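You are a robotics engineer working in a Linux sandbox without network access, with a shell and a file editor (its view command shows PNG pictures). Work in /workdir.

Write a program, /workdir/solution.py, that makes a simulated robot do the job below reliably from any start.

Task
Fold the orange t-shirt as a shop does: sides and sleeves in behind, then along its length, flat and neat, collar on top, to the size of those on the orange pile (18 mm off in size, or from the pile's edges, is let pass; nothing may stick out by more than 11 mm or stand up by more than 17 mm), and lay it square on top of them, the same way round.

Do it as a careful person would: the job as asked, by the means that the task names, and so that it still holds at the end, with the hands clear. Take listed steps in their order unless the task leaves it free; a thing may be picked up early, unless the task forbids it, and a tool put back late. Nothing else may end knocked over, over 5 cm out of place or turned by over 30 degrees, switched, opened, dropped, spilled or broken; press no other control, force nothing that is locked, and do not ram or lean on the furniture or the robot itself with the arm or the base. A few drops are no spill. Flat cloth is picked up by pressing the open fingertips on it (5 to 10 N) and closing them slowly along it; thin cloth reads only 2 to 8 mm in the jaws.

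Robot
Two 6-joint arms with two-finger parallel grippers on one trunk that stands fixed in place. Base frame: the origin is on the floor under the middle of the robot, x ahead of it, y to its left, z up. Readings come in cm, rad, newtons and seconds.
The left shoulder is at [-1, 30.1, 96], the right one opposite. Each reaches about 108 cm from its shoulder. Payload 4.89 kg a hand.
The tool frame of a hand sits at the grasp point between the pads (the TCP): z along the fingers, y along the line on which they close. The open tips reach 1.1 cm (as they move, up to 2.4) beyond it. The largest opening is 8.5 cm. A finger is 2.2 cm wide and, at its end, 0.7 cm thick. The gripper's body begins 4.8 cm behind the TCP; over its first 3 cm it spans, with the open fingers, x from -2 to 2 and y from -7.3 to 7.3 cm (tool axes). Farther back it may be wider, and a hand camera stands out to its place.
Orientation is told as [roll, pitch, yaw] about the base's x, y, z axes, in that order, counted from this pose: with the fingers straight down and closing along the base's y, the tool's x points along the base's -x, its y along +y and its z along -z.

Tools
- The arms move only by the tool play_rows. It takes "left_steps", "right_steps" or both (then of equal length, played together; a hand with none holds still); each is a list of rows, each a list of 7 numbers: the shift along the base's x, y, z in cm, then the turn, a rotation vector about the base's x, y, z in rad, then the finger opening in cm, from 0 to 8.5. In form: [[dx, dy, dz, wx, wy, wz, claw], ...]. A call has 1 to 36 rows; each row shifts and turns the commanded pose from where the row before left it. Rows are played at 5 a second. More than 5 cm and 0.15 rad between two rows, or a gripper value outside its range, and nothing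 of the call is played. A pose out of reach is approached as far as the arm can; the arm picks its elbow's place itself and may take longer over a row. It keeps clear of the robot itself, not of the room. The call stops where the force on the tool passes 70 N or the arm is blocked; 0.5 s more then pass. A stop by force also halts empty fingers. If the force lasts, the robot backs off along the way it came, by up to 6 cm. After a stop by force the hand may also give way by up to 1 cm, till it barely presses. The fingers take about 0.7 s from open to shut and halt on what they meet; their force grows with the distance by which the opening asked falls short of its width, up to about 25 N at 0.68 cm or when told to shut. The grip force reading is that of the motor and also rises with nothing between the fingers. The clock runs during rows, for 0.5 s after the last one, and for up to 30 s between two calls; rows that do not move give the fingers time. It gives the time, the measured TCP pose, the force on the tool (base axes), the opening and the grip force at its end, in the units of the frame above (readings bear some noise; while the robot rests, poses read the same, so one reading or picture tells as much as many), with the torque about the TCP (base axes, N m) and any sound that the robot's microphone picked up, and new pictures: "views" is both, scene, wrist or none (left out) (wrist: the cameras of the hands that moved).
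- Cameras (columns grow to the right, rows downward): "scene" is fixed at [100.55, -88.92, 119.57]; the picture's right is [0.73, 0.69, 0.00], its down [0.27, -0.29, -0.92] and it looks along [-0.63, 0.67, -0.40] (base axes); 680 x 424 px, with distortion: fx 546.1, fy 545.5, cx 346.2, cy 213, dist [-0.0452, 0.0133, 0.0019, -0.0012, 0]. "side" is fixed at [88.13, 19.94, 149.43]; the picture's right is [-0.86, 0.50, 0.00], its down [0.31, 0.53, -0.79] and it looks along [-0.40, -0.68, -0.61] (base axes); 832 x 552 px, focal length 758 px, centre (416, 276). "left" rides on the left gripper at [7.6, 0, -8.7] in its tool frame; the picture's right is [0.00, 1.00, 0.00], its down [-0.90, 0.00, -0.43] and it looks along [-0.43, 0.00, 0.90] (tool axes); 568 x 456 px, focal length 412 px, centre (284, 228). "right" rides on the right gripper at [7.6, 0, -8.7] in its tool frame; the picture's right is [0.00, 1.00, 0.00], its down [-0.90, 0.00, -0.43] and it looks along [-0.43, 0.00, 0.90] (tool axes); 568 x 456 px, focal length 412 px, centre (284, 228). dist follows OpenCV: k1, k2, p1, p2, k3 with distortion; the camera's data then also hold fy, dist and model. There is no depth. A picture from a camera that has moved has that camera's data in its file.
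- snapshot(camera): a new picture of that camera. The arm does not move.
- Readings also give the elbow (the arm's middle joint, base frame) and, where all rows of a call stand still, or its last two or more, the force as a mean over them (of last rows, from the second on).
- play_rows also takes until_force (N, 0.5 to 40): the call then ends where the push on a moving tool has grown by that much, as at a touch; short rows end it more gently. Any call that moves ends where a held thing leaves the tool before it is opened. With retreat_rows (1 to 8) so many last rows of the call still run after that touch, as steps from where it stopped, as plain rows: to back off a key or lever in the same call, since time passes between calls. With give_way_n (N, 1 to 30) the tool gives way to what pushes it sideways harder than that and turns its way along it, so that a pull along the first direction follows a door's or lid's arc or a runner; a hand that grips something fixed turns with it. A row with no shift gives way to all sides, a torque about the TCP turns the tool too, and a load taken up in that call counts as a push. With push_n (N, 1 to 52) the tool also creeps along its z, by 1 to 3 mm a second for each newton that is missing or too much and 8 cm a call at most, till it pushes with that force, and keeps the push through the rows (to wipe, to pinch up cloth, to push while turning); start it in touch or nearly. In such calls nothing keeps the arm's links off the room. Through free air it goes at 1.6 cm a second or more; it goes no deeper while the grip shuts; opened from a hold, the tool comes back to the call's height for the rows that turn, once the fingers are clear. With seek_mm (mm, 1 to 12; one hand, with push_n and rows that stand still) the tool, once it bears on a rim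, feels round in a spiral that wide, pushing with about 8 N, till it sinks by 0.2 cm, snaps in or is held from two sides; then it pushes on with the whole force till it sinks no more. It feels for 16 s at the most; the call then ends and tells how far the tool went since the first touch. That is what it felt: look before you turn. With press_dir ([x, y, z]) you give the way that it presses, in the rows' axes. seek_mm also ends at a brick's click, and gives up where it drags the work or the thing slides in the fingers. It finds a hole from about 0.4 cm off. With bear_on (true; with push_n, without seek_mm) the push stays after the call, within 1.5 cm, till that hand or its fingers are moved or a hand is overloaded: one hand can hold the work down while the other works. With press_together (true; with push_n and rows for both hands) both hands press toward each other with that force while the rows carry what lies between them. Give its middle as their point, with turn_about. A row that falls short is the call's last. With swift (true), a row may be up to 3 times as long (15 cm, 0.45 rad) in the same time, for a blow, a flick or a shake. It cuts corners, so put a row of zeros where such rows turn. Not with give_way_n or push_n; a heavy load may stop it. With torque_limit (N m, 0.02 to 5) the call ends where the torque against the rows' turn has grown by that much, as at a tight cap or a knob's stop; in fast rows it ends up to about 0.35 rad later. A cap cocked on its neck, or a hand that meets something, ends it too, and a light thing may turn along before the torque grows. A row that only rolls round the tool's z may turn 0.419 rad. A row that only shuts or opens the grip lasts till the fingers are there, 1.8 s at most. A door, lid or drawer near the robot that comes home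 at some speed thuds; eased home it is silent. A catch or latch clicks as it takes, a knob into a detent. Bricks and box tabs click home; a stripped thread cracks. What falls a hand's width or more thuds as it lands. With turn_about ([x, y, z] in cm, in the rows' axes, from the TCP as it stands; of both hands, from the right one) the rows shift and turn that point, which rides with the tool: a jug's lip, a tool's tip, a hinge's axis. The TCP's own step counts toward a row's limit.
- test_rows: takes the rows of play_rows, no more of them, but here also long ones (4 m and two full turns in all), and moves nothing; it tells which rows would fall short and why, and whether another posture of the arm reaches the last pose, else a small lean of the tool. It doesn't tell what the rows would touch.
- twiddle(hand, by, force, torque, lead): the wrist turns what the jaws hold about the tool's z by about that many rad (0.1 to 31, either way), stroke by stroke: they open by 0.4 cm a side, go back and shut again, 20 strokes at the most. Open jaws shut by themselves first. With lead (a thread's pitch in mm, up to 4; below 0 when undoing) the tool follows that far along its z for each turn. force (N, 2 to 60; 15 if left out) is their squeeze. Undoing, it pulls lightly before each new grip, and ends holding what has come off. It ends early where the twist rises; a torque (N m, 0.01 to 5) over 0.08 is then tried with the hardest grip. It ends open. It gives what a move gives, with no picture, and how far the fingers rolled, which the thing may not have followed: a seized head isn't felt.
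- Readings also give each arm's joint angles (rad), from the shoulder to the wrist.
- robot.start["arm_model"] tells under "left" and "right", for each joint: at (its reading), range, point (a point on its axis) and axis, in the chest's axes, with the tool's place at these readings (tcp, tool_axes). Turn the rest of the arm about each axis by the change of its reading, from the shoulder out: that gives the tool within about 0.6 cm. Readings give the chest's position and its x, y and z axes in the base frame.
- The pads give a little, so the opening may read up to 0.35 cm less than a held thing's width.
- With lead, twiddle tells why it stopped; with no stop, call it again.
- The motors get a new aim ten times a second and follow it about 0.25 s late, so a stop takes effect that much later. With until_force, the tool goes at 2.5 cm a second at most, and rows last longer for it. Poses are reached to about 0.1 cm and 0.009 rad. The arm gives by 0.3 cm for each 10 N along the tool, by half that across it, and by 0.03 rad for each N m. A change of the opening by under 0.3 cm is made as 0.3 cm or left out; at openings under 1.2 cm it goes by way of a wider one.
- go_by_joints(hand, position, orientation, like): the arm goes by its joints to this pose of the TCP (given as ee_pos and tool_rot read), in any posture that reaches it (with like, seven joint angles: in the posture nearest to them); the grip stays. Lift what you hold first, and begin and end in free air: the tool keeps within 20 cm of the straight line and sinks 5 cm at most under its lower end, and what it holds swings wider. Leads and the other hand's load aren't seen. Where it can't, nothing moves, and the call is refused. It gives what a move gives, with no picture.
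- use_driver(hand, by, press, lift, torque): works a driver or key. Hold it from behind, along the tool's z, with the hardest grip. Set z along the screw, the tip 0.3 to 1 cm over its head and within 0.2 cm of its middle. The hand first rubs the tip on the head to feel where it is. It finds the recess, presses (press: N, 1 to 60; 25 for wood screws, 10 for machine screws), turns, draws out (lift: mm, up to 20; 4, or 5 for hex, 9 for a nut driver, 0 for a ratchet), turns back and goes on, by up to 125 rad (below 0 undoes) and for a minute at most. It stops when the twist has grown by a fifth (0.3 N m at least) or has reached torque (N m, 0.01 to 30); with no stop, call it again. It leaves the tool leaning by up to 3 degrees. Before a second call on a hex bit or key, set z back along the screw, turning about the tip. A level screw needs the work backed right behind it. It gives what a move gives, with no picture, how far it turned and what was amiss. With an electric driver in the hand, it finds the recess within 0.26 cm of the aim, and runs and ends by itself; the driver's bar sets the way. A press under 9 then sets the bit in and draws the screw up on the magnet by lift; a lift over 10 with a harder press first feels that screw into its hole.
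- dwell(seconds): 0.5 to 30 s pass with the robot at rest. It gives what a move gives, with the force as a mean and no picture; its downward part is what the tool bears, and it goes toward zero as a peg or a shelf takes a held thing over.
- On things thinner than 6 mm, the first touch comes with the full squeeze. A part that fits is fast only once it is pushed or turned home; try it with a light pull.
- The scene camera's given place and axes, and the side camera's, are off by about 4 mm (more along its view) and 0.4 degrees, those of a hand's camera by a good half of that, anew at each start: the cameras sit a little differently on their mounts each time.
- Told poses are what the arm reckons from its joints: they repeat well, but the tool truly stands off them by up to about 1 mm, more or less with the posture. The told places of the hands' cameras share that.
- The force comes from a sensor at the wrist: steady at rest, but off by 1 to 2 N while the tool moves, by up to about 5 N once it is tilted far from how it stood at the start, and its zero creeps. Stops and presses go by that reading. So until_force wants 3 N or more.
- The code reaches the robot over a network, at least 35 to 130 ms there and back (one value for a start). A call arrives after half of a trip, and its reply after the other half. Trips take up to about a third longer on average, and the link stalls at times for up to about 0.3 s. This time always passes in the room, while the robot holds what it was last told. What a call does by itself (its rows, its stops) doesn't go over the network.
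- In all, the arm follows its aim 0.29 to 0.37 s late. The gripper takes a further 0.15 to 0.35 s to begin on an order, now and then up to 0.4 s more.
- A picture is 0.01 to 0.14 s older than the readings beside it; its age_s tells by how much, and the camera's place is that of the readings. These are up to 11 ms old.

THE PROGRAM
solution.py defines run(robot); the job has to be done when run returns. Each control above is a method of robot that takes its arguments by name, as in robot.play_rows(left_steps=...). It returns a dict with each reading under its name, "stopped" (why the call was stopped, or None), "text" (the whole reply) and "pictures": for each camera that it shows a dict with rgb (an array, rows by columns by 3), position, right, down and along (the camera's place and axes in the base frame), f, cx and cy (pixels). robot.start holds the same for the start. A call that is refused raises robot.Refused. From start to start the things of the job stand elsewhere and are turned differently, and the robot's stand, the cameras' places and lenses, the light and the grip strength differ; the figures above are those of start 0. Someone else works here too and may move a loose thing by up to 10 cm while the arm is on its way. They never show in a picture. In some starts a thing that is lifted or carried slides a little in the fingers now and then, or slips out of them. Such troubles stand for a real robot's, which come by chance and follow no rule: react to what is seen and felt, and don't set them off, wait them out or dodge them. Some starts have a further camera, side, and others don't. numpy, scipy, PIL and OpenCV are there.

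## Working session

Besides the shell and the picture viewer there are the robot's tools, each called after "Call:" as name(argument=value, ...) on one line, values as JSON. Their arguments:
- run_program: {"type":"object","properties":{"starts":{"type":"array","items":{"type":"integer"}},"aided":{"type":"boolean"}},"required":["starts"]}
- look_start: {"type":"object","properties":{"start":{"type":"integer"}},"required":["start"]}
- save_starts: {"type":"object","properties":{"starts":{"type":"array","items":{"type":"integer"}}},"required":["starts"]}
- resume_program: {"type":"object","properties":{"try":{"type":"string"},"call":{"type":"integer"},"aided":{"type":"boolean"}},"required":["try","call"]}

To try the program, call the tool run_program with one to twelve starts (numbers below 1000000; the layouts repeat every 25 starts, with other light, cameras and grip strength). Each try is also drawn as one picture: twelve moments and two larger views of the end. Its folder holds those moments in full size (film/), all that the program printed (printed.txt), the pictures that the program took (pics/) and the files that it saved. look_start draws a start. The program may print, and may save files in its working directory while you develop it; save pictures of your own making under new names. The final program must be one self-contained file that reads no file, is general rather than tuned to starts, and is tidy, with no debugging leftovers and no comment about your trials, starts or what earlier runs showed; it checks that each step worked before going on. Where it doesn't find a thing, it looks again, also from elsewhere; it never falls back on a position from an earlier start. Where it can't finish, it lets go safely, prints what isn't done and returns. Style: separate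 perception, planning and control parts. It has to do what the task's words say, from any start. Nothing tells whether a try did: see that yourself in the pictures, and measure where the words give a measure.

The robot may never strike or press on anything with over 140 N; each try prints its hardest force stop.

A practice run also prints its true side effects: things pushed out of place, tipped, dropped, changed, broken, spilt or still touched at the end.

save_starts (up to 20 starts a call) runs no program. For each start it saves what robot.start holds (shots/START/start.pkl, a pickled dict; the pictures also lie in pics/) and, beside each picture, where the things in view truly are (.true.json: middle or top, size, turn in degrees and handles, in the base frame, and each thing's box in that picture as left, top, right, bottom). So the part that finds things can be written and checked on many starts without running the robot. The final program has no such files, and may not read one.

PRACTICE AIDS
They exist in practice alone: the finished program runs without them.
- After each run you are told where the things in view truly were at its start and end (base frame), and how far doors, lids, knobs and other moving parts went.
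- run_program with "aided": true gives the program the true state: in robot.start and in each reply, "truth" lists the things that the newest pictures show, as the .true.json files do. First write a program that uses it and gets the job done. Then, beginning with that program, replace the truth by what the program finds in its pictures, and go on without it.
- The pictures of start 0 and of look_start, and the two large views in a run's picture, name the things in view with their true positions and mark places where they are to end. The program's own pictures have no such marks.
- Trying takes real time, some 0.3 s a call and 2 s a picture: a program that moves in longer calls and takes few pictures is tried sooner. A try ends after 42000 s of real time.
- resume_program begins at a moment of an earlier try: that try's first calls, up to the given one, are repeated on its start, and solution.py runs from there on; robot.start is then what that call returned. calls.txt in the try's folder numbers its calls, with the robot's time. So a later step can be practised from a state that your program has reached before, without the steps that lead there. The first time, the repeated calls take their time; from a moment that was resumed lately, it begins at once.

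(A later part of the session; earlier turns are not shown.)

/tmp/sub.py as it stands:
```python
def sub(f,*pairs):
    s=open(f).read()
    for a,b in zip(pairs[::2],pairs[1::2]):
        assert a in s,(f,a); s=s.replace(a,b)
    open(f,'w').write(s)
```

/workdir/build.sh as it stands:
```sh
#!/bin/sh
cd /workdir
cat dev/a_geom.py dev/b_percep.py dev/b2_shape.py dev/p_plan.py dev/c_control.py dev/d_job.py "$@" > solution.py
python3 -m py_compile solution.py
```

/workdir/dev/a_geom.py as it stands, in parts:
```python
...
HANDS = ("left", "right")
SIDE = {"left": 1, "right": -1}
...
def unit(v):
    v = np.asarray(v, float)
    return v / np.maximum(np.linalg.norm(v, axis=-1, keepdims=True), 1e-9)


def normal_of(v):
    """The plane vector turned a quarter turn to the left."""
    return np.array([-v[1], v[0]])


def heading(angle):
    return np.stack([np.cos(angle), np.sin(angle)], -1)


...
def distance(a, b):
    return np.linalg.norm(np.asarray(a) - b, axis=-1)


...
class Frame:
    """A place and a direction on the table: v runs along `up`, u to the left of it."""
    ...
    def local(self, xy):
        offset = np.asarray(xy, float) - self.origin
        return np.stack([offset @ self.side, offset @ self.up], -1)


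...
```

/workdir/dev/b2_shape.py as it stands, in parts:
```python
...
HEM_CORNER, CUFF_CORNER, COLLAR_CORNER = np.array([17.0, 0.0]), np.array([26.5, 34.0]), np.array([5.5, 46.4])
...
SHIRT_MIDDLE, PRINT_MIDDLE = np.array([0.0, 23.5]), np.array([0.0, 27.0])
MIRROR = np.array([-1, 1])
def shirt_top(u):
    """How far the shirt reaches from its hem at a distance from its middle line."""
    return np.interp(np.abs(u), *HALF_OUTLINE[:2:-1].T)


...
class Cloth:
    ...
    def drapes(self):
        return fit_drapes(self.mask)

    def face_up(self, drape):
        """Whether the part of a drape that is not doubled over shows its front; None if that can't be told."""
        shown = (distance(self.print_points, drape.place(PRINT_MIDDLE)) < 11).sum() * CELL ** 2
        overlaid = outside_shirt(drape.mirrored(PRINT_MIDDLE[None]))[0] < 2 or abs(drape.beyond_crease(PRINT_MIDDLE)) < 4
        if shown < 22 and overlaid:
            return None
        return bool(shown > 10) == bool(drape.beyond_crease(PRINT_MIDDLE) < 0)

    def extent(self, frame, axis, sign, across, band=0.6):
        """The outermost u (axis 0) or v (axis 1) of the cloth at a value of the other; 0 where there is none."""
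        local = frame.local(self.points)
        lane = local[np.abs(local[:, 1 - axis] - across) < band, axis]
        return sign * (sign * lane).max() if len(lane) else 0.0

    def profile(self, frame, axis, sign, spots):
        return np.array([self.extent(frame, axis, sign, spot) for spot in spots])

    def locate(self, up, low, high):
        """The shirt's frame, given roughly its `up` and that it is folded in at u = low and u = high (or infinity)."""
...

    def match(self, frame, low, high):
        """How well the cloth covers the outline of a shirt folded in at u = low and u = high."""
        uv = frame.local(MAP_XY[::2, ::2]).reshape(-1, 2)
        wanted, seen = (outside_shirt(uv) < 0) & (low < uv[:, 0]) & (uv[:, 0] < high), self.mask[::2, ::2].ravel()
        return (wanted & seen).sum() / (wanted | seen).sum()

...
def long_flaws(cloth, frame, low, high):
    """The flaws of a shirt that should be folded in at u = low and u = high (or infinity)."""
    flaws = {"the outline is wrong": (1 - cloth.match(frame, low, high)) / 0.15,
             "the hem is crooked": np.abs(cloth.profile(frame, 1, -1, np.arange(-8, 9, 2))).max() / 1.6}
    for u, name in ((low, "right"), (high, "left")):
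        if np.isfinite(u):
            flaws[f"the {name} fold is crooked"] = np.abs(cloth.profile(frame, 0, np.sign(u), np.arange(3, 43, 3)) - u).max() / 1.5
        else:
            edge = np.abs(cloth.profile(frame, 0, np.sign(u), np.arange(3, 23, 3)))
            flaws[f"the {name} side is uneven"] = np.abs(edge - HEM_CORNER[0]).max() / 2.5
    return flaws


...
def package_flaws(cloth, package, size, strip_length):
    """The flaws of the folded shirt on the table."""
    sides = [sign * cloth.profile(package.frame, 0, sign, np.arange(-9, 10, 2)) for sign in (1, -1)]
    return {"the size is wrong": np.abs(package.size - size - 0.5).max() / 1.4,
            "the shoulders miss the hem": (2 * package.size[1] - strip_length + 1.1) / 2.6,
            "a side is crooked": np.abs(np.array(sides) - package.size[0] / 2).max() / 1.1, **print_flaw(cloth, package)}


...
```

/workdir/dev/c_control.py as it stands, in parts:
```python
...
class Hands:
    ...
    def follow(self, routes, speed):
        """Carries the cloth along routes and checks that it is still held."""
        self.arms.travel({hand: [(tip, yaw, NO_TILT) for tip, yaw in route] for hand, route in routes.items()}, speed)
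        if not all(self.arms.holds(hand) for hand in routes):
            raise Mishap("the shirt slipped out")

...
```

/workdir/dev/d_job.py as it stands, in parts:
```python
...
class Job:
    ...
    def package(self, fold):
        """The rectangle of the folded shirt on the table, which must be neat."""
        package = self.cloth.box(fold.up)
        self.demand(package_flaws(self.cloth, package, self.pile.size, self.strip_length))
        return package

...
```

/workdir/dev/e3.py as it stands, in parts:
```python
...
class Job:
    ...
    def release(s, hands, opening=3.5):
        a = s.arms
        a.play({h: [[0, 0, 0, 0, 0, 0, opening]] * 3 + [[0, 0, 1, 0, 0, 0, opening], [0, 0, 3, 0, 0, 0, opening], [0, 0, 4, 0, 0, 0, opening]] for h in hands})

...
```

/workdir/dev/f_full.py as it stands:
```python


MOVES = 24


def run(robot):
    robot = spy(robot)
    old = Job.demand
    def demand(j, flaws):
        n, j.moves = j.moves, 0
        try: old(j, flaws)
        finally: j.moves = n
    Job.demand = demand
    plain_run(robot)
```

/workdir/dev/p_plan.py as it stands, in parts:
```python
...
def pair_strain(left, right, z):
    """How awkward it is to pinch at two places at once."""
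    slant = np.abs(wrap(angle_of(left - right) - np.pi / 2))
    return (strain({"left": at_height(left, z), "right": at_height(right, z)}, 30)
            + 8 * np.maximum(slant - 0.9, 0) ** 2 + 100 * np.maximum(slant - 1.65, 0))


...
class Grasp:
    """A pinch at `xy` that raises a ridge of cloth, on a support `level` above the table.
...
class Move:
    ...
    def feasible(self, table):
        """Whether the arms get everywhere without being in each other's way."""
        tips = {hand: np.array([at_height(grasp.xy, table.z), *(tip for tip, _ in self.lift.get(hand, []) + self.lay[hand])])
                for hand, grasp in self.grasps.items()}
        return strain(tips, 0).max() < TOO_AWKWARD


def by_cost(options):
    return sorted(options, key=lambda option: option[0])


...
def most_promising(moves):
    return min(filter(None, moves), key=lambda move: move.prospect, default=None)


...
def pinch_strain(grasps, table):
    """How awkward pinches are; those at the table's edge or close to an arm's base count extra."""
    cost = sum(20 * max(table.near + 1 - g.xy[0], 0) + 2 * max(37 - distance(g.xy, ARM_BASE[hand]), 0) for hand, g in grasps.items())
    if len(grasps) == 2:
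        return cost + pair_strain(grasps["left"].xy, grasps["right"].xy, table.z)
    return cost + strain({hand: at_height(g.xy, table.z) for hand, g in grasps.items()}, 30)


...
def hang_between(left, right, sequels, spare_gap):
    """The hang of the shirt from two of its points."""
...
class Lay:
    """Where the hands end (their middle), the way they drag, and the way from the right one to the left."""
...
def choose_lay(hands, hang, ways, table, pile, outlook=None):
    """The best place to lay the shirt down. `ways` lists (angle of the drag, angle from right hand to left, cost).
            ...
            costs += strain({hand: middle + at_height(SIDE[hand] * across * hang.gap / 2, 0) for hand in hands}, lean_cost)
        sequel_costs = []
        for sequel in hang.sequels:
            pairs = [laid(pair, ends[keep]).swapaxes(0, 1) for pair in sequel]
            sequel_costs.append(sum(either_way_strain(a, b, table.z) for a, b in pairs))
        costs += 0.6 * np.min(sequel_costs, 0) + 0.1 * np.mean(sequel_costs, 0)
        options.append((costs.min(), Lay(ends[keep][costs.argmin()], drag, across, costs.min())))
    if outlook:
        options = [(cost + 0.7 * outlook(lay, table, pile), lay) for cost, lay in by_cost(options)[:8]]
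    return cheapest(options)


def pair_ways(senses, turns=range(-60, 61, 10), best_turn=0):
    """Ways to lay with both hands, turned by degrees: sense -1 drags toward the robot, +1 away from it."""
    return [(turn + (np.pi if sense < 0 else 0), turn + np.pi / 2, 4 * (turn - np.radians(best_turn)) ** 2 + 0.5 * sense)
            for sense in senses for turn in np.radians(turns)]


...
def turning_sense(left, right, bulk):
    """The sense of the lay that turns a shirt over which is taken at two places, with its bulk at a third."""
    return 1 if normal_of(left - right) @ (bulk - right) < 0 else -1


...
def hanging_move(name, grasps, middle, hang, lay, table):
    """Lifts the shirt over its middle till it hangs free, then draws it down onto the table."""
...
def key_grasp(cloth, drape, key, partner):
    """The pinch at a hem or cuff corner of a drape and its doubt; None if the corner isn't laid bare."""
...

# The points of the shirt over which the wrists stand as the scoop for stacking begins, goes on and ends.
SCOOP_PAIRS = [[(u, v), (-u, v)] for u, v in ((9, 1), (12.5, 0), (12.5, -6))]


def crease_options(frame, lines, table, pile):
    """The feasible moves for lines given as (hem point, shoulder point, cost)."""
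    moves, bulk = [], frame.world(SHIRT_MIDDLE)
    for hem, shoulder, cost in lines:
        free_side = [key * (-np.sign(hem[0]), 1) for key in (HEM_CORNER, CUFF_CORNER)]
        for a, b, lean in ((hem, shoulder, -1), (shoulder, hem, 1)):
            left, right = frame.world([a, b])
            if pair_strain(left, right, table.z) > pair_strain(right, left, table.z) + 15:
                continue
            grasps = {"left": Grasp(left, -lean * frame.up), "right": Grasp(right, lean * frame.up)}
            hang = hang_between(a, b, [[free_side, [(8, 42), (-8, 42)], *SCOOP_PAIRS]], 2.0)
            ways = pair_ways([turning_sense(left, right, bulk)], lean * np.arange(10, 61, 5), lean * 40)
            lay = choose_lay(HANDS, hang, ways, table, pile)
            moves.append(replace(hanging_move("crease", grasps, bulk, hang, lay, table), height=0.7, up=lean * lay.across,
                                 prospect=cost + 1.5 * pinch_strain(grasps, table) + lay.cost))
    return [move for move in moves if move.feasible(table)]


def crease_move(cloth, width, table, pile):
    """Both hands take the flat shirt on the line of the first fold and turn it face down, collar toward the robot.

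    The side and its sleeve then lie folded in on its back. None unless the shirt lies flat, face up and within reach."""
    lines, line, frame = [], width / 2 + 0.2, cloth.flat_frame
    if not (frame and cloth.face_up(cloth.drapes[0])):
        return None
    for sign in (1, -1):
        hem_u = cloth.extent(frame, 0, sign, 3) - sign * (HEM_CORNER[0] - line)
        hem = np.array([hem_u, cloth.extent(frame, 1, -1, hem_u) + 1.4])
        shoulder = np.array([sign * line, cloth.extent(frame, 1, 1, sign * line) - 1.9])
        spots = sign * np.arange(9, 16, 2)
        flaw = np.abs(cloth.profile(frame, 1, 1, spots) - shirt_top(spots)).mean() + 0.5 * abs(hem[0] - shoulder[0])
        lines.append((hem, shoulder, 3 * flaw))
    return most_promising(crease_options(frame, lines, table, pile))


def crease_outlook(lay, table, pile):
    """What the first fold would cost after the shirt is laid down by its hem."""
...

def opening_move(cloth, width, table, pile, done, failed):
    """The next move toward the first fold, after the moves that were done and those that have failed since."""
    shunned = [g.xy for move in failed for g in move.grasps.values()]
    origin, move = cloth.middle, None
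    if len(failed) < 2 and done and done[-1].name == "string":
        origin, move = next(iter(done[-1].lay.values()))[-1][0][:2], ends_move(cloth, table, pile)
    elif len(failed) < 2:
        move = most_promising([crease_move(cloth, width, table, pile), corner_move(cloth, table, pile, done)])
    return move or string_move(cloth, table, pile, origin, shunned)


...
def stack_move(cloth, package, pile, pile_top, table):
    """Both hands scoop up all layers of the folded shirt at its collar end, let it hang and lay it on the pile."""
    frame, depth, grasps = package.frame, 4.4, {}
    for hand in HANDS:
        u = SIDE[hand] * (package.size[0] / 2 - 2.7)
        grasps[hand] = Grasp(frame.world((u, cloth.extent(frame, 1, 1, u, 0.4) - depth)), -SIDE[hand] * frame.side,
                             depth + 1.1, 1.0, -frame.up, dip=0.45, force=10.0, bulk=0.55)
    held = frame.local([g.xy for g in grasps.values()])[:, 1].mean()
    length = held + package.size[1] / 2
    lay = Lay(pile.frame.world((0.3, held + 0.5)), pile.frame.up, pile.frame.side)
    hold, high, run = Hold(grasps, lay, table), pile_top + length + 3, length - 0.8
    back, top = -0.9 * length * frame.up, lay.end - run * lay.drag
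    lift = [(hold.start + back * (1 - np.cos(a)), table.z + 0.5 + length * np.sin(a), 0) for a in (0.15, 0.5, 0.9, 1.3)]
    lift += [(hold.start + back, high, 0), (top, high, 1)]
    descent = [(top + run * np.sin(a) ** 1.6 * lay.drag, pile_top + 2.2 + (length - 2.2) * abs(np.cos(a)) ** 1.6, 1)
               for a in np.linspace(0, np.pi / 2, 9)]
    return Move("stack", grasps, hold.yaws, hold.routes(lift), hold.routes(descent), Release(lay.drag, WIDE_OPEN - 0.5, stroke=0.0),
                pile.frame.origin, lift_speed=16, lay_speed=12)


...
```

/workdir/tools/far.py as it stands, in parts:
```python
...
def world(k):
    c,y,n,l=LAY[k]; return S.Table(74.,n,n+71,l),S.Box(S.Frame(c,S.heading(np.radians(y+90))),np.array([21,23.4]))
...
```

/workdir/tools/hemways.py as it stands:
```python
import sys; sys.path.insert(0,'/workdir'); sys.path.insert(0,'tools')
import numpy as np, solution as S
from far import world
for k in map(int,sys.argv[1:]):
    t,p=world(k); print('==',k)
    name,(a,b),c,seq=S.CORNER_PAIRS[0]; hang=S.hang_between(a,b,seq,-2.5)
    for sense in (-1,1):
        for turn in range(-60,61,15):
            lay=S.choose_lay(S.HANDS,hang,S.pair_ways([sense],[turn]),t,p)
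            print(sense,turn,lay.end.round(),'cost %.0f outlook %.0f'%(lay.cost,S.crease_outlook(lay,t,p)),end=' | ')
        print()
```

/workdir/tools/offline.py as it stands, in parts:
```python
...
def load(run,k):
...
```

```bash
cd /workdir && mkdir -p old/dev_041 && cp dev/{a_geom,b_percep,b2_shape,p_plan,c_control,d_job}.py old/dev_041/ && cat > /tmp/e1.py <<'EOF'
import sys; sys.path.insert(0,'/tmp')
from sub import sub
P='/workdir/dev/p_plan.py'; B='/workdir/dev/b2_shape.py'
sub(P,'''    frame, depth, grasps = package.frame, 4.4, {}
    for hand in HANDS:
        u = SIDE[hand] * (package.size[0] / 2 - 2.7)
        grasps[hand] = Grasp(frame.world((u, cloth.extent(frame, 1, 1, u, 0.4) - depth)), -SIDE[hand] * frame.side,
                             depth + 1.1, 1.0, -frame.up, dip=0.45, force=10.0, bulk=0.55)
    held = frame.local([g.xy for g in grasps.values()])[:, 1].mean()
    length = held + package.size[1] / 2
    lay = Lay(pile.frame.world((0.3, held + 0.5)), pile.frame.up, pile.frame.side)
''','''    frame, spots = package.frame, [SIDE[hand] * (package.size[0] / 2 - 2.7) for hand in HANDS]
    edges = [cloth.extent(frame, 1, 1, u, 0.4) for u in spots]
    held = np.mean(edges) - 4.4
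    grasps = {hand: Grasp(frame.world((u, held)), -SIDE[hand] * frame.side, np.clip(edge - held + 1.1, 4, 7), 1.0, -frame.up,
                          dip=0.45, force=10.0, bulk=0.55) for hand, u, edge in zip(HANDS, spots, edges)}
    length = held + package.size[1] / 2
    lay = Lay(pile.frame.world((0.1, held + 0.5)), pile.frame.up, pile.frame.side)
''')
sub(B,'''    def match(self, frame, low, high):''','''    def collar_offset(self, frame):
        """How far to the left of a flat shirt's middle line its collar lies."""
        spots = np.arange(-9, 9.1, 1.0)

        def misfit(offset):
            errors = self.profile(frame, 1, 1, spots + offset) - shirt_top(spots)
            return np.abs(errors - np.polyval(np.polyfit(spots, errors, 1), spots)).mean()

        return min(np.arange(-4, 4.1, 0.25), key=misfit)

    def match(self, frame, low, high):''',
'np.arange(-8, 9, 2))).max() / 1.6}','np.arange(-8, 9, 2))).max() / 1.9}',
'HEM_CORNER[0]).max() / 2.5','HEM_CORNER[0]).max() / 3.3',
'strip_length + 1.1) / 2.6','strip_length + 1.1) / 3.0')
EOF
python3 /tmp/e1.py && ./build.sh dev/x_debug.py dev/f_full.py && cat > /tmp/chk.py <<'EOF'
import re,glob,sys,ast,numpy as np,time
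sys.path.insert(0,'/workdir'); sys.path.insert(0,'/workdir/tools'); import solution as S
from offline import load
out=[]
for d in sorted(glob.glob('runs/0*')):
    if int(d[5:8])<40: continue
    try: L=open(d+'/log.txt').read().split('\n')
    except: continue
    for i,l in enumerate(L):
        if 'LOOK' in l: k=int(l.split()[1]); step=l.split()[2]
        if l.startswith('  truth'): t=ast.literal_eval(l[l.index('{'):])
        if l.startswith('MOVE crease'):
            c,tb,p=load(d,k); hem=np.mean(t['own_corners'][:2],0)[:2]
            f=c.locate(S.unit(np.array(t['neck'][:2])-hem),-np.inf,np.inf)
            t0=time.time(); o=c.collar_offset(f)
            out.append((f.local(t['neck'][:2])[0],o,time.time()-t0))
o=np.array(out); print(o.round(1).tolist()); print(np.polyfit(o[:,1],o[:,0],1),(o[:,0]-o[:,1]).std(),(o[:,0]-o[:,1]).mean())
EOF
python3 /tmp/chk.py; cat tools/far.py; cat tools/tuck.py
```

```text
[[0.0, 0.0, 0.1], [0.7, 0.0, 0.1], [-0.5, -0.2, 0.1], [-0.4, -0.5, 0.1], [-0.5, 0.0, 0.1], [-1.1, -0.8, 0.1], [0.5, 0.5, 0.1], [-1.4, -1.2, 0.1], [-1.8, -2.0, 0.1], [-1.5, -1.8, 0.1], [-1.6, -2.2, 0.1], [-0.6, 0.5, 0.1], [0.5, 0.0, 0.1], [0.6, 0.5, 0.1], [0.8, 0.5, 0.1], [-0.8, -0.8, 0.1], [2.5, 2.5, 0.1], [0.2, -0.2, 0.1], [-0.3, -0.8, 0.1], [0.1, 0.5, 0.1], [1.5, 1.2, 0.1], [-3.3, -4.0, 0.1], [-1.5, -1.8, 0.1], [-2.7, -0.5, 0.1], [2.1, 1.8, 0.1], [2.8, 2.2, 0.1], [-0.5, -0.8, 0.1], [2.9, 2.5, 0.1], [-1.1, -0.8, 0.1], [1.2, 1.2, 0.1], [2.4, 3.0, 0.1], [1.5, 1.5, 0.1], [0.3, 1.2, 0.1], [1.2, 1.5, 0.1], [-2.0, -2.0, 0.1], [0.1, -0.2, 0.1], [1.4, 0.2, 0.1], [0.5, -0.2, 0.1], [1.4, 2.0, 0.1], [-1.7, -1.5, 0.1]]
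[0.93239043 0.016561  ] 0.5804924031694169 0.014448205675461461
import sys; sys.path.insert(0,'/workdir')
import numpy as np, solution as S
LAY={0:((76,-80),-77,46,20),6:((82.6,-29.9),-84,46,70),12:((80.7,-10.3),-65,46,80),23:((64.4,-45.8),-71,36,50),17:((64.8,-41.2),-113,35.5,59.75),21:((65.4,-46),-98,31,55),10:((58,-24),-68,31,64),9:((65.1,-18.1),-109,30,73),15:((50.6,-39.7),-86,26,60),7:((50.9,-16),-117,21,75),8:((41.6,-20.6),-92,20.75,69.75),4:((49.4,-38.6),-85,20.5,59.75)}
def world(k):
    c,y,n,l=LAY[k]; return S.Table(74.,n,n+71,l),S.Box(S.Frame(c,S.heading(np.radians(y+90))),np.array([21,23.4]))
def leans(f,pair,z=74):
    a,b=f.world(pair)
    if S.pair_strain(b,a,z)<S.pair_strain(a,b,z): a,b=b,a
    t={h:S.easy_tilt(h,S.at_height(p,z))[0] for h,p in zip(S.HANDS,(a,b))}
    P=[S.Posture(h,S.at_height(p,z),t[h]) for h,p in zip(S.HANDS,(a,b))]
    return '%.2f/%.2f r%.0f'%(*[np.linalg.norm(v) for v in t.values()],min(P[0].room_for(P[1]),P[1].room_for(P[0])))
def scoop(f,dip,spl=.18):
    return [round(float(S.Posture(h,S.at_height(f.world((-S.SIDE[h]*7.7,4.4)),74),dip*f.up+spl*S.SIDE[h]*f.side).margin()),1) for h in S.HANDS]
def describe(f,s,t,p):
    O=np.clip(S.OUTLINE*(s,1),(-10.5,0),99)*(s,1)
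    W=f.world(O)
    return f'hem {f.origin.round().tolist()} th {np.degrees(S.angle_of(-f.up)):.0f} s{s:+.0f} near {W[:,0].min()-t.near:.0f} left {t.left-W[:,1].max():.0f} pile {p.outside(W).min():.0f} | top {leans(f,[(s*28,1),(s*28,42)],113)} lay {leans(f,[(-s*10.5,1),(-s*10.5,42)])} side {leans(f,[(s*15,1.6),(s*24,34)])} sh {leans(f,[(8,43),(-8,43)])} scoop.1 {scoop(f,.1)} .3 {scoop(f,.3)}'
if __name__=='__main__':
  for k in map(int,sys.argv[1:]):
    t,p=world(k); print('==',k)
    for lean in (1,-1):
      for s in (1,-1):
        # all four (lean, sense) through the planner
        hem,sh=np.array([s*10.5,1.4]),np.array([s*10.5,42.])
        fr=S.Frame((t.near+18,p.frame.origin[1]+45+22*lean*-1),(0,lean))
        for m in S.crease_options(fr,[(hem,sh,0.)],t,p):
            end=np.mean([r[-1][0][:2] for r in m.lay.values()],0); d=np.array(m.release.way)
            f=S.Frame(end-22*m.up-10.2*d,m.up); sg=-np.sign(d@f.side)
            print('%5.1f'%(m.prospect-1.5*S.pinch_strain(m.grasps,t)),describe(f,sg,t,p))
import re,glob,sys,ast,numpy as np
sys.path.insert(0,'/workdir'); sys.path.insert(0,'tools'); import solution as S
from offline import load
out=[]
for d in sorted(glob.glob('runs/0*')):
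    if int(d[5:8])<int(sys.argv[1]): continue
    try: L=open(d+'/log.txt').read().split('\n')
    except: continue
    mv=None
    for i,l in enumerate(L):
        if l.startswith('PUTDOWN'): mv=None
        if l.startswith('MOVE'):
            mv=l[5:l.index('{')].strip(); m=ast.literal_eval(l[l.index('{'):l.index('}')+1]); way=np.array([float(x) for x in re.findall(r'-?\d+\.?\d*',l[l.index('way'):])][:2])
        if l.startswith('  truth') and mv==sys.argv[2]:
            t=ast.literal_eval(l[l.index('{'):]); k=int(l.split()[1]); c,_,_=load(d,k)
            f=S.Frame(np.mean([v[1][:2] for v in m.values()],0),-way); H=f.local(np.array(t['own_corners'])[:2,:2])
            e=[c.extent(f,1,1,h[0]*.9,1.) for h in H]
            out.append((round(way[0]),f'{H[0,1]:.0f}/{H[1,1]:.0f}>{e[0]-H[0,1]:.1f}/{e[1]-H[1,1]:.1f}')); mv=None
for s in (-1,1): print(s,*[o[1] for o in out if o[0]==s])
```

```bash
cd /workdir && cat > /tmp/e2.py <<'EOF'
import sys; sys.path.insert(0,'/tmp')
from sub import sub
P='/workdir/dev/p_plan.py'
s=open(P).read()
a=s.index('# The points of the shirt over which the wrists stand'); b=s.index('def opening_move')
new='''# The points of the shirt over which the wrists stand as the scoop for stacking begins, goes on and ends.
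SCOOP_PAIRS = [[(u, v), (-u, v)] for u, v in ((9, 1), (12.5, 0), (12.5, -6))]
HEM_INSET, HOPELESS = 2.8, 95.0


def crease_options(frame, lines, table, pile):
    """The feasible moves for lines given as (hem point, shoulder point, cost)."""
    moves, bulk = [], frame.world(SHIRT_MIDDLE)
    for hem, shoulder, cost in lines:
        free_side = [key * (-np.sign(hem[0]), 1) for key in (HEM_CORNER, CUFF_CORNER)]
        pinches = [Grasp(frame.world(hem), frame.up, 4.0, force=7.0), Grasp(frame.world(shoulder), -frame.up)]
        for lean in (-1, 1):
            grasps = dict(zip(HANDS, pinches[::-lean]))
            left, right = (grasps[hand].xy for hand in HANDS)
            if pair_strain(left, right, table.z) > pair_strain(right, left, table.z) + 15:
                continue
            hang = hang_between(*(hem, shoulder)[::-lean], [[free_side, [(11, 46), (-11, 46)], *SCOOP_PAIRS]], 2.0)
            ways = pair_ways([turning_sense(left, right, bulk)], lean * np.arange(10, 61, 5), lean * 40)
            lay = choose_lay(HANDS, hang, ways, table, pile)
            moves.append(replace(hanging_move("crease", grasps, bulk, hang, lay, table), height=0.7, up=lean * lay.across,
                                 prospect=cost + 1.5 * pinch_strain(grasps, table) + lay.cost))
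    return [move for move in moves if move.prospect < HOPELESS and move.feasible(table)]


def crease_move(cloth, width, table, pile):
    """Both hands take the flat shirt on the line of the first fold and turn it face down, collar toward the robot.

    The side and its sleeve then lie folded in on its back. None unless the shirt lies flat, face up and within reach."""
    lines, line, frame = [], width / 2 + 0.2, cloth.flat_frame
    if not (frame and cloth.face_up(cloth.drapes[0])):
        return None
    collar = cloth.collar_offset(frame)
    for sign in (1, -1):
        hem_u, shoulder_u = cloth.extent(frame, 0, sign, 3) - sign * (HEM_CORNER[0] - line), collar + sign * line
        hem = np.array([hem_u, cloth.extent(frame, 1, -1, hem_u) + HEM_INSET])
        shoulder = np.array([shoulder_u, cloth.extent(frame, 1, 1, shoulder_u) - 1.9])
        spots = sign * np.arange(9, 16, 2)
        flaw = np.abs(cloth.profile(frame, 1, 1, collar + spots) - shirt_top(spots)).mean() + 0.5 * abs(hem_u - sign * line)
        lines.append((hem, shoulder, 3 * flaw))
    return most_promising(crease_options(frame, lines, table, pile))


def crease_outlook(hang, lay, table, pile):
    """What the first fold would cost after a lay that leaves the shirt flat."""
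    outline = Frame(lay.end + 1.5 * lay.drag, -lay.drag).world(hang.outline * (normal_of(-lay.drag) @ lay.across, 1))
    hem = (outline[0] + outline[-1]) / 2
    lines = [(np.array([u, HEM_INSET]), np.array([u, 42.0]), 0.0) for u in (10.5, -10.5)]
    return min((move.prospect for move in crease_options(Frame(hem, outline.mean(0) - hem), lines, table, pile)), default=HOPELESS)


# Each entry: name, the corners, how much less it is liked, and the pinches that may follow.
HEM_PAIR, CUFF_PAIR = (HEM_CORNER, HEM_CORNER * MIRROR), (CUFF_CORNER, CUFF_CORNER * MIRROR)
CORNER_PAIRS = [
    ("hem", HEM_PAIR, 0.0, [[[(u, HEM_INSET), (u, 43)]] for u in (10.5, -10.5)]),
    ("cuffs", CUFF_PAIR, 2.5, [[HEM_PAIR]]),
    ("side", (HEM_CORNER, CUFF_CORNER), 5.0, [[CUFF_PAIR]]),
    ("side", (HEM_CORNER * MIRROR, CUFF_CORNER * MIRROR), 5.0, [[CUFF_PAIR]]),
]


def corner_options(cloth, corners, sequels, table):
    """(Cost, grasps, hang, sense of the lay that brings the front up or None) for each drape that shows two corners."""
    flat, creased = cloth.drapes
    for drape in (flat, *creased):
        taken = [key_grasp(cloth, drape, *keys) for keys in (corners, corners[::-1])]
        if drape.match < 0.79 or None in taken or distance(taken[0][0].xy, taken[1][0].xy) < 17:
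            continue
        order = 1 if taken[0][0].xy[1] > taken[1][0].xy[1] else -1
        grasps = {hand: grasp for hand, (grasp, _) in zip(HANDS, taken[::order])}
        cost = 30 * (1 - drape.match) + 90 * (creased[0].match - drape.match) + sum(doubt for _, doubt in taken)
        turning = turning_sense(*drape.frame.world([*corners[::order], SHIRT_MIDDLE]))
        sense = {True: -turning, False: turning, None: None}[cloth.face_up(drape)]
        yield cost + 0.2 * pinch_strain(grasps, table), grasps, hang_between(*corners[::order], sequels, -2.5), sense


def corner_move(cloth, table, pile, done):
    """Both hands take two neighbouring corners, at best the hem's, to lay the shirt face up; None if none are seen.

    Where a lay by the hem would leave the first fold out of reach, only one by a side turns the shirt enough."""
    options, recent, useless = [], [] if cloth.flat_frame else [move.name for move in done[-2:]], []
    for name, corners, dislike, sequels in CORNER_PAIRS:
        options += [(cost + dislike + 5 * recent.count(name), name, dislike, *rest)
                    for cost, *rest in by_cost(corner_options(cloth, corners, sequels, table))[:1]]
    for cost, name, dislike, grasps, hang, sense in by_cost(options):
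        if cost > 17 or name in useless:
            continue
        tried = [move.release.way for move in done[:-1] if move.name == name]
        face_down = {"hem": np.inf, "cuffs": 0, "side": 20}[name] if sense else 0
        ways = [(drag, across, way_cost + 10 * sum(heading(drag) @ way > 0.97 for way in tried) + (0 if each == sense else face_down))
                for each in (-1, 1) for drag, across, way_cost in pair_ways([each])]
        lay = choose_lay(HANDS, hang, ways, table, pile, None if name == "cuffs" else crease_outlook)
        move = hanging_move(name, grasps, cloth.middle, hang, lay, table)
        outlook = np.inf if name == "cuffs" else crease_outlook(hang, lay, table, pile)
        if outlook == HOPELESS:
            useless.append("cuffs")
        elif move.feasible(table):
            return replace(move, prospect=outlook + 10 * (1 + len(tried)) + 4 * dislike)
    return None


'''
open(P,'w').write(s[:a]+new+s[b:])
sub(P,'0.7 * outlook(lay, table, pile)','0.7 * outlook(hang, lay, table, pile)')
sub('/workdir/tools/hemways.py','S.crease_outlook(lay,t,p)','S.crease_outlook(hang,lay,t,p)')
EOF
python3 /tmp/e2.py && ./build.sh dev/x_debug.py dev/f_full.py && time python3 tools/hemways.py 12 6 0 7 8 17 && sh tools/seq.sh runs/041_start*
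```

```text
== 12
-1 -60 [66. 53.] cost 16 outlook 95 | -1 -45 [64. 50.] cost 19 outlook 95 | -1 -30 [58. 47.] cost 25 outlook 95 | -1 -15 [54. 41.] cost 37 outlook 95 | -1 0 [48. 35.] cost 96 outlook 95 | -1 15 [54. 26.] cost 118 outlook 34 | -1 30 [56. 14.] cost 130 outlook 33 | -1 45 [58. 14.] cost 175 outlook 28 | -1 60 [61. 11.] cost 188 outlook 28 | 
1 -60 [96. 14.] cost 46 outlook 47 | 1 -45 [91. 17.] cost 38 outlook 43 | 1 -30 [94. 26.] cost 22 outlook 59 | 1 -15 [96. 26.] cost 24 outlook 67 | 1 0 [96. 26.] cost 26 outlook 77 | 1 15 [94. 35.] cost 71 outlook 95 | 1 30 [91. 44.] cost 113 outlook 95 | 1 45 [91. 53.] cost 170 outlook 95 | 1 60 [86. 50.] cost 181 outlook 95 | 
== 6
-1 -60 [66. 39.] cost 9 outlook 58 | -1 -45 [61. 36.] cost 15 outlook 58 | -1 -30 [58. 30.] cost 14 outlook 63 | -1 -15 [56. 24.] cost 19 outlook 73 | -1 0 [51. 15.] cost 14 outlook 24 | -1 15 [54.  3.] cost 54 outlook 28 | -1 30 [56. -6.] cost 73 outlook 26 | -1 45 [61. -3.] cost 115 outlook 19 | -1 60 [64. -6.] cost 118 outlook 12 | 
1 -60 [91.  0.] cost 15 outlook 32 | 1 -45 [94.  0.] cost 10 outlook 32 | 1 -30 [94.  3.] cost 8 outlook 32 | 1 -15 [96.  6.] cost 10 outlook 41 | 1 0 [96.  9.] cost 15 outlook 51 | 1 15 [96. 21.] cost 9 outlook 59 | 1 30 [91. 24.] cost 22 outlook 53 | 1 45 [91. 30.] cost 88 outlook 52 | 1 60 [88. 30.] cost 100 outlook 50 | 
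== 0
-1 -60 [64. 10.] cost 105 outlook 12 | -1 -45 [61.  7.] cost 106 outlook 21 | -1 -30 [56.  4.] cost 78 outlook 24 | -1 -15 [54.  1.] cost 15 outlook 30 | -1 0 [ 51. -17.] cost 15 outlook 28 | -1 15 [ 54. -17.] cost 16 outlook 71 | -1 30 [ 58. -29.] cost 15 outlook 69 | -1 45 [ 61. -35.] cost 13 outlook 64 | -1 60 [ 66. -41.] cost 9 outlook 64 | 
1 -60 [ 88. -26.] cost 86 outlook 51 | 1 -45 [ 91. -23.] cost 70 outlook 53 | 1 -30 [ 91. -23.] cost 19 outlook 51 | 1 -15 [ 96. -20.] cost 9 outlook 60 | 1 0 [ 96. -14.] cost 15 outlook 57 | 1 15 [96. -2.] cost 9 outlook 40 | 1 30 [94. -2.] cost 7 outlook 34 | 1 45 [94.  1.] cost 10 outlook 34 | 1 60 [91.  1.] cost 13 outlook 34 | 
== 7
-1 -60 [46. 47.] cost 67 outlook 54 | -1 -45 [46. 41.] cost 50 outlook 66 | -1 -30 [41. 41.] cost 11 outlook 82 | -1 -15 [34. 35.] cost 5 outlook 95 | -1 0 [31. 29.] cost 6 outlook 95 | -1 15 [34. 17.] cost 6 outlook 11 | -1 30 [31. 11.] cost 16 outlook 9 | -1 45 [36. 14.] cost 68 outlook 9 | -1 60 [38.  8.] cost 70 outlook 4 | 
1 -60 [71.  8.] cost 66 outlook 7 | 1 -45 [74.  8.] cost 19 outlook 13 | 1 -30 [74. 14.] cost 3 outlook 19 | 1 -15 [76. 26.] cost 4 outlook 20 | 1 0 [74. 32.] cost 7 outlook 21 | 1 15 [78. 38.] cost 9 outlook 54 | 1 30 [74. 41.] cost 9 outlook 52 | 1 45 [68. 44.] cost 11 outlook 52 | 1 60 [64. 47.] cost 29 outlook 52 | 
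== 8
-1 -60 [46. 36.] cost 30 outlook 25 | -1 -45 [43. 36.] cost 16 outlook 30 | -1 -30 [38. 36.] cost 7 outlook 41 | -1 -15 [33. 33.] cost 4 outlook 64 | -1 0 [33. 18.] cost 5 outlook 9 | -1 15 [36. 15.] cost 4 outlook 6 | -1 30 [38. 12.] cost 5 outlook 2 | -1 45 [36.  6.] cost 14 outlook 2 | -1 60 [38.  3.] cost 20 outlook 2 | 
1 -60 [71. -9.] cost 33 outlook 2 | 1 -45 [71. -3.] cost 10 outlook 2 | 1 -30 [71.  6.] cost 3 outlook 9 | 1 -15 [76. 18.] cost 3 outlook 6 | 1 0 [78. 27.] cost 5 outlook 12 | 1 15 [78. 30.] cost 6 outlook 27 | 1 30 [73. 36.] cost 6 outlook 25 | 1 45 [68. 39.] cost 8 outlook 25 | 1 60 [66. 39.] cost 11 outlook 25 | 
== 17
-1 -60 [56. 40.] cost 7 outlook 14 | -1 -45 [53. 25.] cost 6 outlook 14 | -1 -30 [50. 22.] cost 5 outlook 14 | -1 -15 [48. 13.] cost 5 outlook 16 | -1 0 [40.  1.] cost 6 outlook 12 | -1 15 [48.  4.] cost 5 outlook 9 | -1 30 [48. -2.] cost 6 outlook 5 | -1 45 [ 50. -11.] cost 12 outlook 5 | -1 60 [ 56. -17.] cost 13 outlook 5 | 
1 -60 [80. -8.] cost 9 outlook 7 | 1 -45 [83. -2.] cost 6 outlook 7 | 1 -30 [86.  7.] cost 4 outlook 7 | 1 -15 [88.  1.] cost 3 outlook 9 | 1 0 [88. 10.] cost 5 outlook 14 | 1 15 [88. 16.] cost 4 outlook 16 | 1 30 [86. 19.] cost 5 outlook 14 | 1 45 [83. 19.] cost 7 outlook 14 | 1 60 [80. 22.] cost 11 outlook 14 | 
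== runs/041_start225
(1) string ends (3 f0.715 c0.924 T ) hem (4 f0.914 c0.949 T FLAT) crease (5) !PUT[] (6) side (7 f0.937 c0.943 F FLAT) cuffs (8 f0.772 c0.938 N ) hem (9 f0.848 c0.907 F ) string ends (11 f0.742 c0.932 N ) side (12 f0.775 c0.93 N ) cuffs (13 f0.82 c0.949 F ) hem (14 f0.922 c0.927 T FLAT) crease (15) side (16) length (17) (18) stack !PUT[] 
== runs/041_start231
(1) string string ends (4 f0.776 c0.943 N ) cuffs (5 f0.78 c0.957 N ) hem (6 f0.936 c0.938 F FLAT) cuffs (7 f0.791 c0.944 N ) hem (8 f0.899 c0.92 F ) side (9 f0.802 c0.887 T ) string ends (11 f0.7 c0.867 T ) side (12 f0.918 c0.935 F FLAT) cuffs (13 f0.753 c0.927 N ) hem (14 f0.92 c0.94 T FLAT) crease (15) side (16) length (17) stack !PUT[] 
== runs/041_start232
(1) string ends !PUT[shirt] (3 f0.51 c0.726 N ) string ends (5 f0.699 c0.926 N ) hem (6 f0.76 c0.853 N ) side (7 f0.717 c0.892 T ) cuffs (8 f0.772 c0.929 T ) cuffs (9 f0.766 c0.937 N ) hem (10 f0.859 c0.931 F ) hem (11 f0.826 c0.887 T ) string ends (13 f0.758 c0.933 N ) cuffs (14 f0.764 c0.935 N ) hem (15 f0.875 c0.934 T FLAT) !PUT[] (16 f0.875 c0.932 T FLAT) crease (17) side (18) length !PUT[pinch] (19) length (20) stack !PUT[] unstack (22) string ends (24 f0.612 c0.845 N ) hem (25 f0.778 c0.847 T ) side (26 f0.919 c0.951 T ) cuffs (27 f0.79 c0.934 T ) hem (28 f0.884 c0.91 T FLAT) crease (29) side (30) length (31) stack !PUT[] 
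== runs/041_start234
(1) string ends (3 f0.641 c0.824 N ) hem (4 f0.856 c0.934 F ) hem (5 f0.862 c0.938 T FLAT) crease (6) side (7) length (8) stack !PUT[] unstack (10) string ends (12 f0.648 c0.862 N ) side (13 f0.912 c0.932 F FLAT) side !PUT[pinch] (14 f0.909 c0.927 F FLAT) cuffs (15 f0.786 c0.941 N ) hem (16 f0.906 c0.923 F FLAT) hem (17 f0.885 c0.918 T FLAT) crease (18) !PUT[] (19) side (20 f0.923 c0.927 F FLAT) hem (21 f0.9 c0.933 T FLAT) hem (22 f0.861 c0.907 T ) side (23 f0.815 c0.877 F ) cuffs (24 f0.846 c0.909 F ) hem (25 f0.887 c0.93 T FLAT) crease (26) !PUT[] 
== runs/041_start237
(1) string ends (3 f0.747 c0.943 T ) side (4 f0.896 c0.93 T ) cuffs (5 f0.755 c0.937 N ) hem !PUT[pinch] (6 f0.74 c0.925 N ) hem !PUT[pinch] (7 f0.729 c0.935 N ) string ends (9 f0.696 c0.925 N ) cuffs (10 f0.749 c0.938 N ) hem (11 f0.89 c0.929 F FLAT) hem (12 f0.931 c0.956 T FLAT) hem (13 f0.934 c0.951 T FLAT) hem !PUT[place] (14 f0.933 c0.95 T FLAT) hem !PUT[in] (15 f0.934 c0.951 T FLAT) !PUT[] (16 f0.936 c0.953 T FLAT) hem (17 f0.914 c0.928 T FLAT) hem !PUT[in] (18 f0.914 c0.93 T FLAT) hem !PUT[place] (19 f0.915 c0.931 T FLAT) string ends (21 f0.585 c0.732 N ) string ends (23 f0.702 c0.942 N ) cuffs (24 f0.756 c0.935 N ) hem (25 f0.8 c0.883 T ) hem (26 f0.914 c0.941 T FLAT) crease (27) !PUT[] 
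== runs/041_start239
(1) string string ends (4 f0.743 c0.924 N ) hem (5 f0.901 c0.921 F FLAT) hem (6 f0.885 c0.927 T FLAT) crease (7) side (8) length (9) stack !PUT[] unstack (11) string ends (13 f0.653 c0.894 N ) hem (14 f0.787 c0.902 N ) side (15 f0.844 c0.905 N ) hem (16 f0.856 c0.91 N FLAT) hem (17 f0.838 c0.899 T ) side (18 f0.782 c0.866 F ) cuffs (19 f0.783 c0.932 N ) hem !PUT[pinch] (20 f0.772 c0.94 N ) hem (21 f0.87 c0.925 T FLAT) crease (22) !PUT[] (23) hem (24 f0.827 c0.918 T ) side (25 f0.93 c0.934 F FLAT) cuffs (26 f0.79 c0.939 N ) hem (27 f0.913 c0.938 T FLAT) crease (28) !PUT[] 
== runs/041_start241
(1) string ends (3 f0.653 c0.836 T ) hem (4 f0.767 c0.914 N ) side (5 f0.931 c0.936 F FLAT) side (6 f0.934 c0.946 T FLAT) crease (7) !PUT[] (8) side (9 f0.917 c0.917 F FLAT) cuffs (10 f0.772 c0.923 N ) hem (11 f0.89 c0.921 F ) hem (12 f0.835 c0.911 T ) cuffs (13 f0.817 c0.914 T ) hem (14 f0.895 c0.915 T FLAT) crease (15) side (16) length (17) stack !PUT[] 
== runs/041_start242
(1) string ends (3 f0.706 c0.872 N ) hem (4 f0.877 c0.944 F FLAT) hem !PUT[shirt] (5 f0.438 c0.558 N ) string ends (7 f0.675 c0.898 N ) cuffs (8 f0.759 c0.93 N ) hem (9 f0.901 c0.918 F FLAT) hem (10 f0.935 c0.951 T FLAT) crease (11) side (12) drawing (13) length (14) !PUT[] (15) string string ends (18 f0.772 c0.933 T ) cuffs (19 f0.765 c0.943 N ) hem (20 f0.917 c0.935 F FLAT) hem (21 f0.842 c0.891 T ) side (22 f0.911 c0.921 F FLAT) hem (23 f0.949 c0.955 T FLAT) crease (24) !PUT[] (25) side (26 f0.899 c0.932 F ) cuffs (27 f0.796 c0.941 N ) hem (28 f0.914 c0.937 F FLAT) hem (29 f0.882 c0.915 T FLAT) crease (30) side (31) length (32) !PUT[] 
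== runs/041_start246
(1) string string ends (4 f0.729 c0.935 N ) side (5 f0.879 c0.918 T ) cuffs (6 f0.793 c0.951 T ) hem (7 f0.898 c0.921 T FLAT) crease (8) side (9) length (10) stack !PUT[] unstack (12) string string ends (15 f0.733 c0.91 N ) side (16 f0.786 c0.937 N ) cuffs (17 f0.793 c0.964 N ) hem (18 f0.9 c0.925 F FLAT) hem (19 f0.915 c0.946 T FLAT) crease (20) side (21) length (22) stack !PUT[] 
== runs/041_start249
(1) string string ends (4 f0.714 c0.902 N ) hem (5 f0.729 c0.879 N ) cuffs (6 f0.598 c0.767 T ) string ends (8 f0.635 c0.867 N ) hem (9 f0.734 c0.871 N ) side (10 f0.734 c0.83 T ) cuffs (11 f0.726 c0.953 N ) hem (12 f0.945 c0.947 T FLAT) crease (13) side (14) length (15) stack !PUT[] 
== runs/041_start256
(1) string ends (3 f0.598 c0.742 N ) string ends (5 f0.626 c0.806 N ) hem (6 f0.857 c0.911 T ) hem (7 f0.913 c0.949 T FLAT) crease (8) !PUT[] (9) side (10 f0.936 c0.938 T FLAT) crease (11) side (12) length (13) stack !PUT[] 
== runs/041_start262
(1) string string ends (4 f0.731 c0.91 N ) hem (5 f0.793 c0.881 T ) hem (6 f0.917 c0.927 T FLAT) hem !PUT[place] (7 f0.919 c0.928 T FLAT) hem !PUT[place] (8 f0.919 c0.928 T FLAT) string ends (10 f0.745 c0.943 N ) cuffs (11 f0.757 c0.929 N ) hem (12 f0.918 c0.919 F FLAT) hem (13 f0.931 c0.946 T FLAT) hem (14 f0.893 c0.913 T FLAT) hem (15 f0.924 c0.927 T FLAT) !PUT[] (16 f0.922 c0.926 T FLAT) hem (17 f0.906 c0.918 T FLAT) hem (18 f0.902 c0.912 T FLAT) hem (19 f0.9 c0.908 T FLAT) hem (20 f0.898 c0.907 T FLAT) hem (21 f0.893 c0.902 T FLAT) hem (22 f0.889 c0.898 T FLAT) hem (23 f0.907 c0.92 T FLAT) hem !PUT[in] (24 f0.907 c0.919 T FLAT) hem (25 f0.911 c0.923 T FLAT) hem (26 f0.889 c0.901 T FLAT) hem (27 f0.9 c0.912 T FLAT) hem (28 f0.887 c0.899 T FLAT) hem (29 f0.888 c0.9 T FLAT) hem (30 f0.914 c0.926 T FLAT) !PUT[]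 
real	1m4.667s
user	1m4.758s
sys	0m0.084s
```

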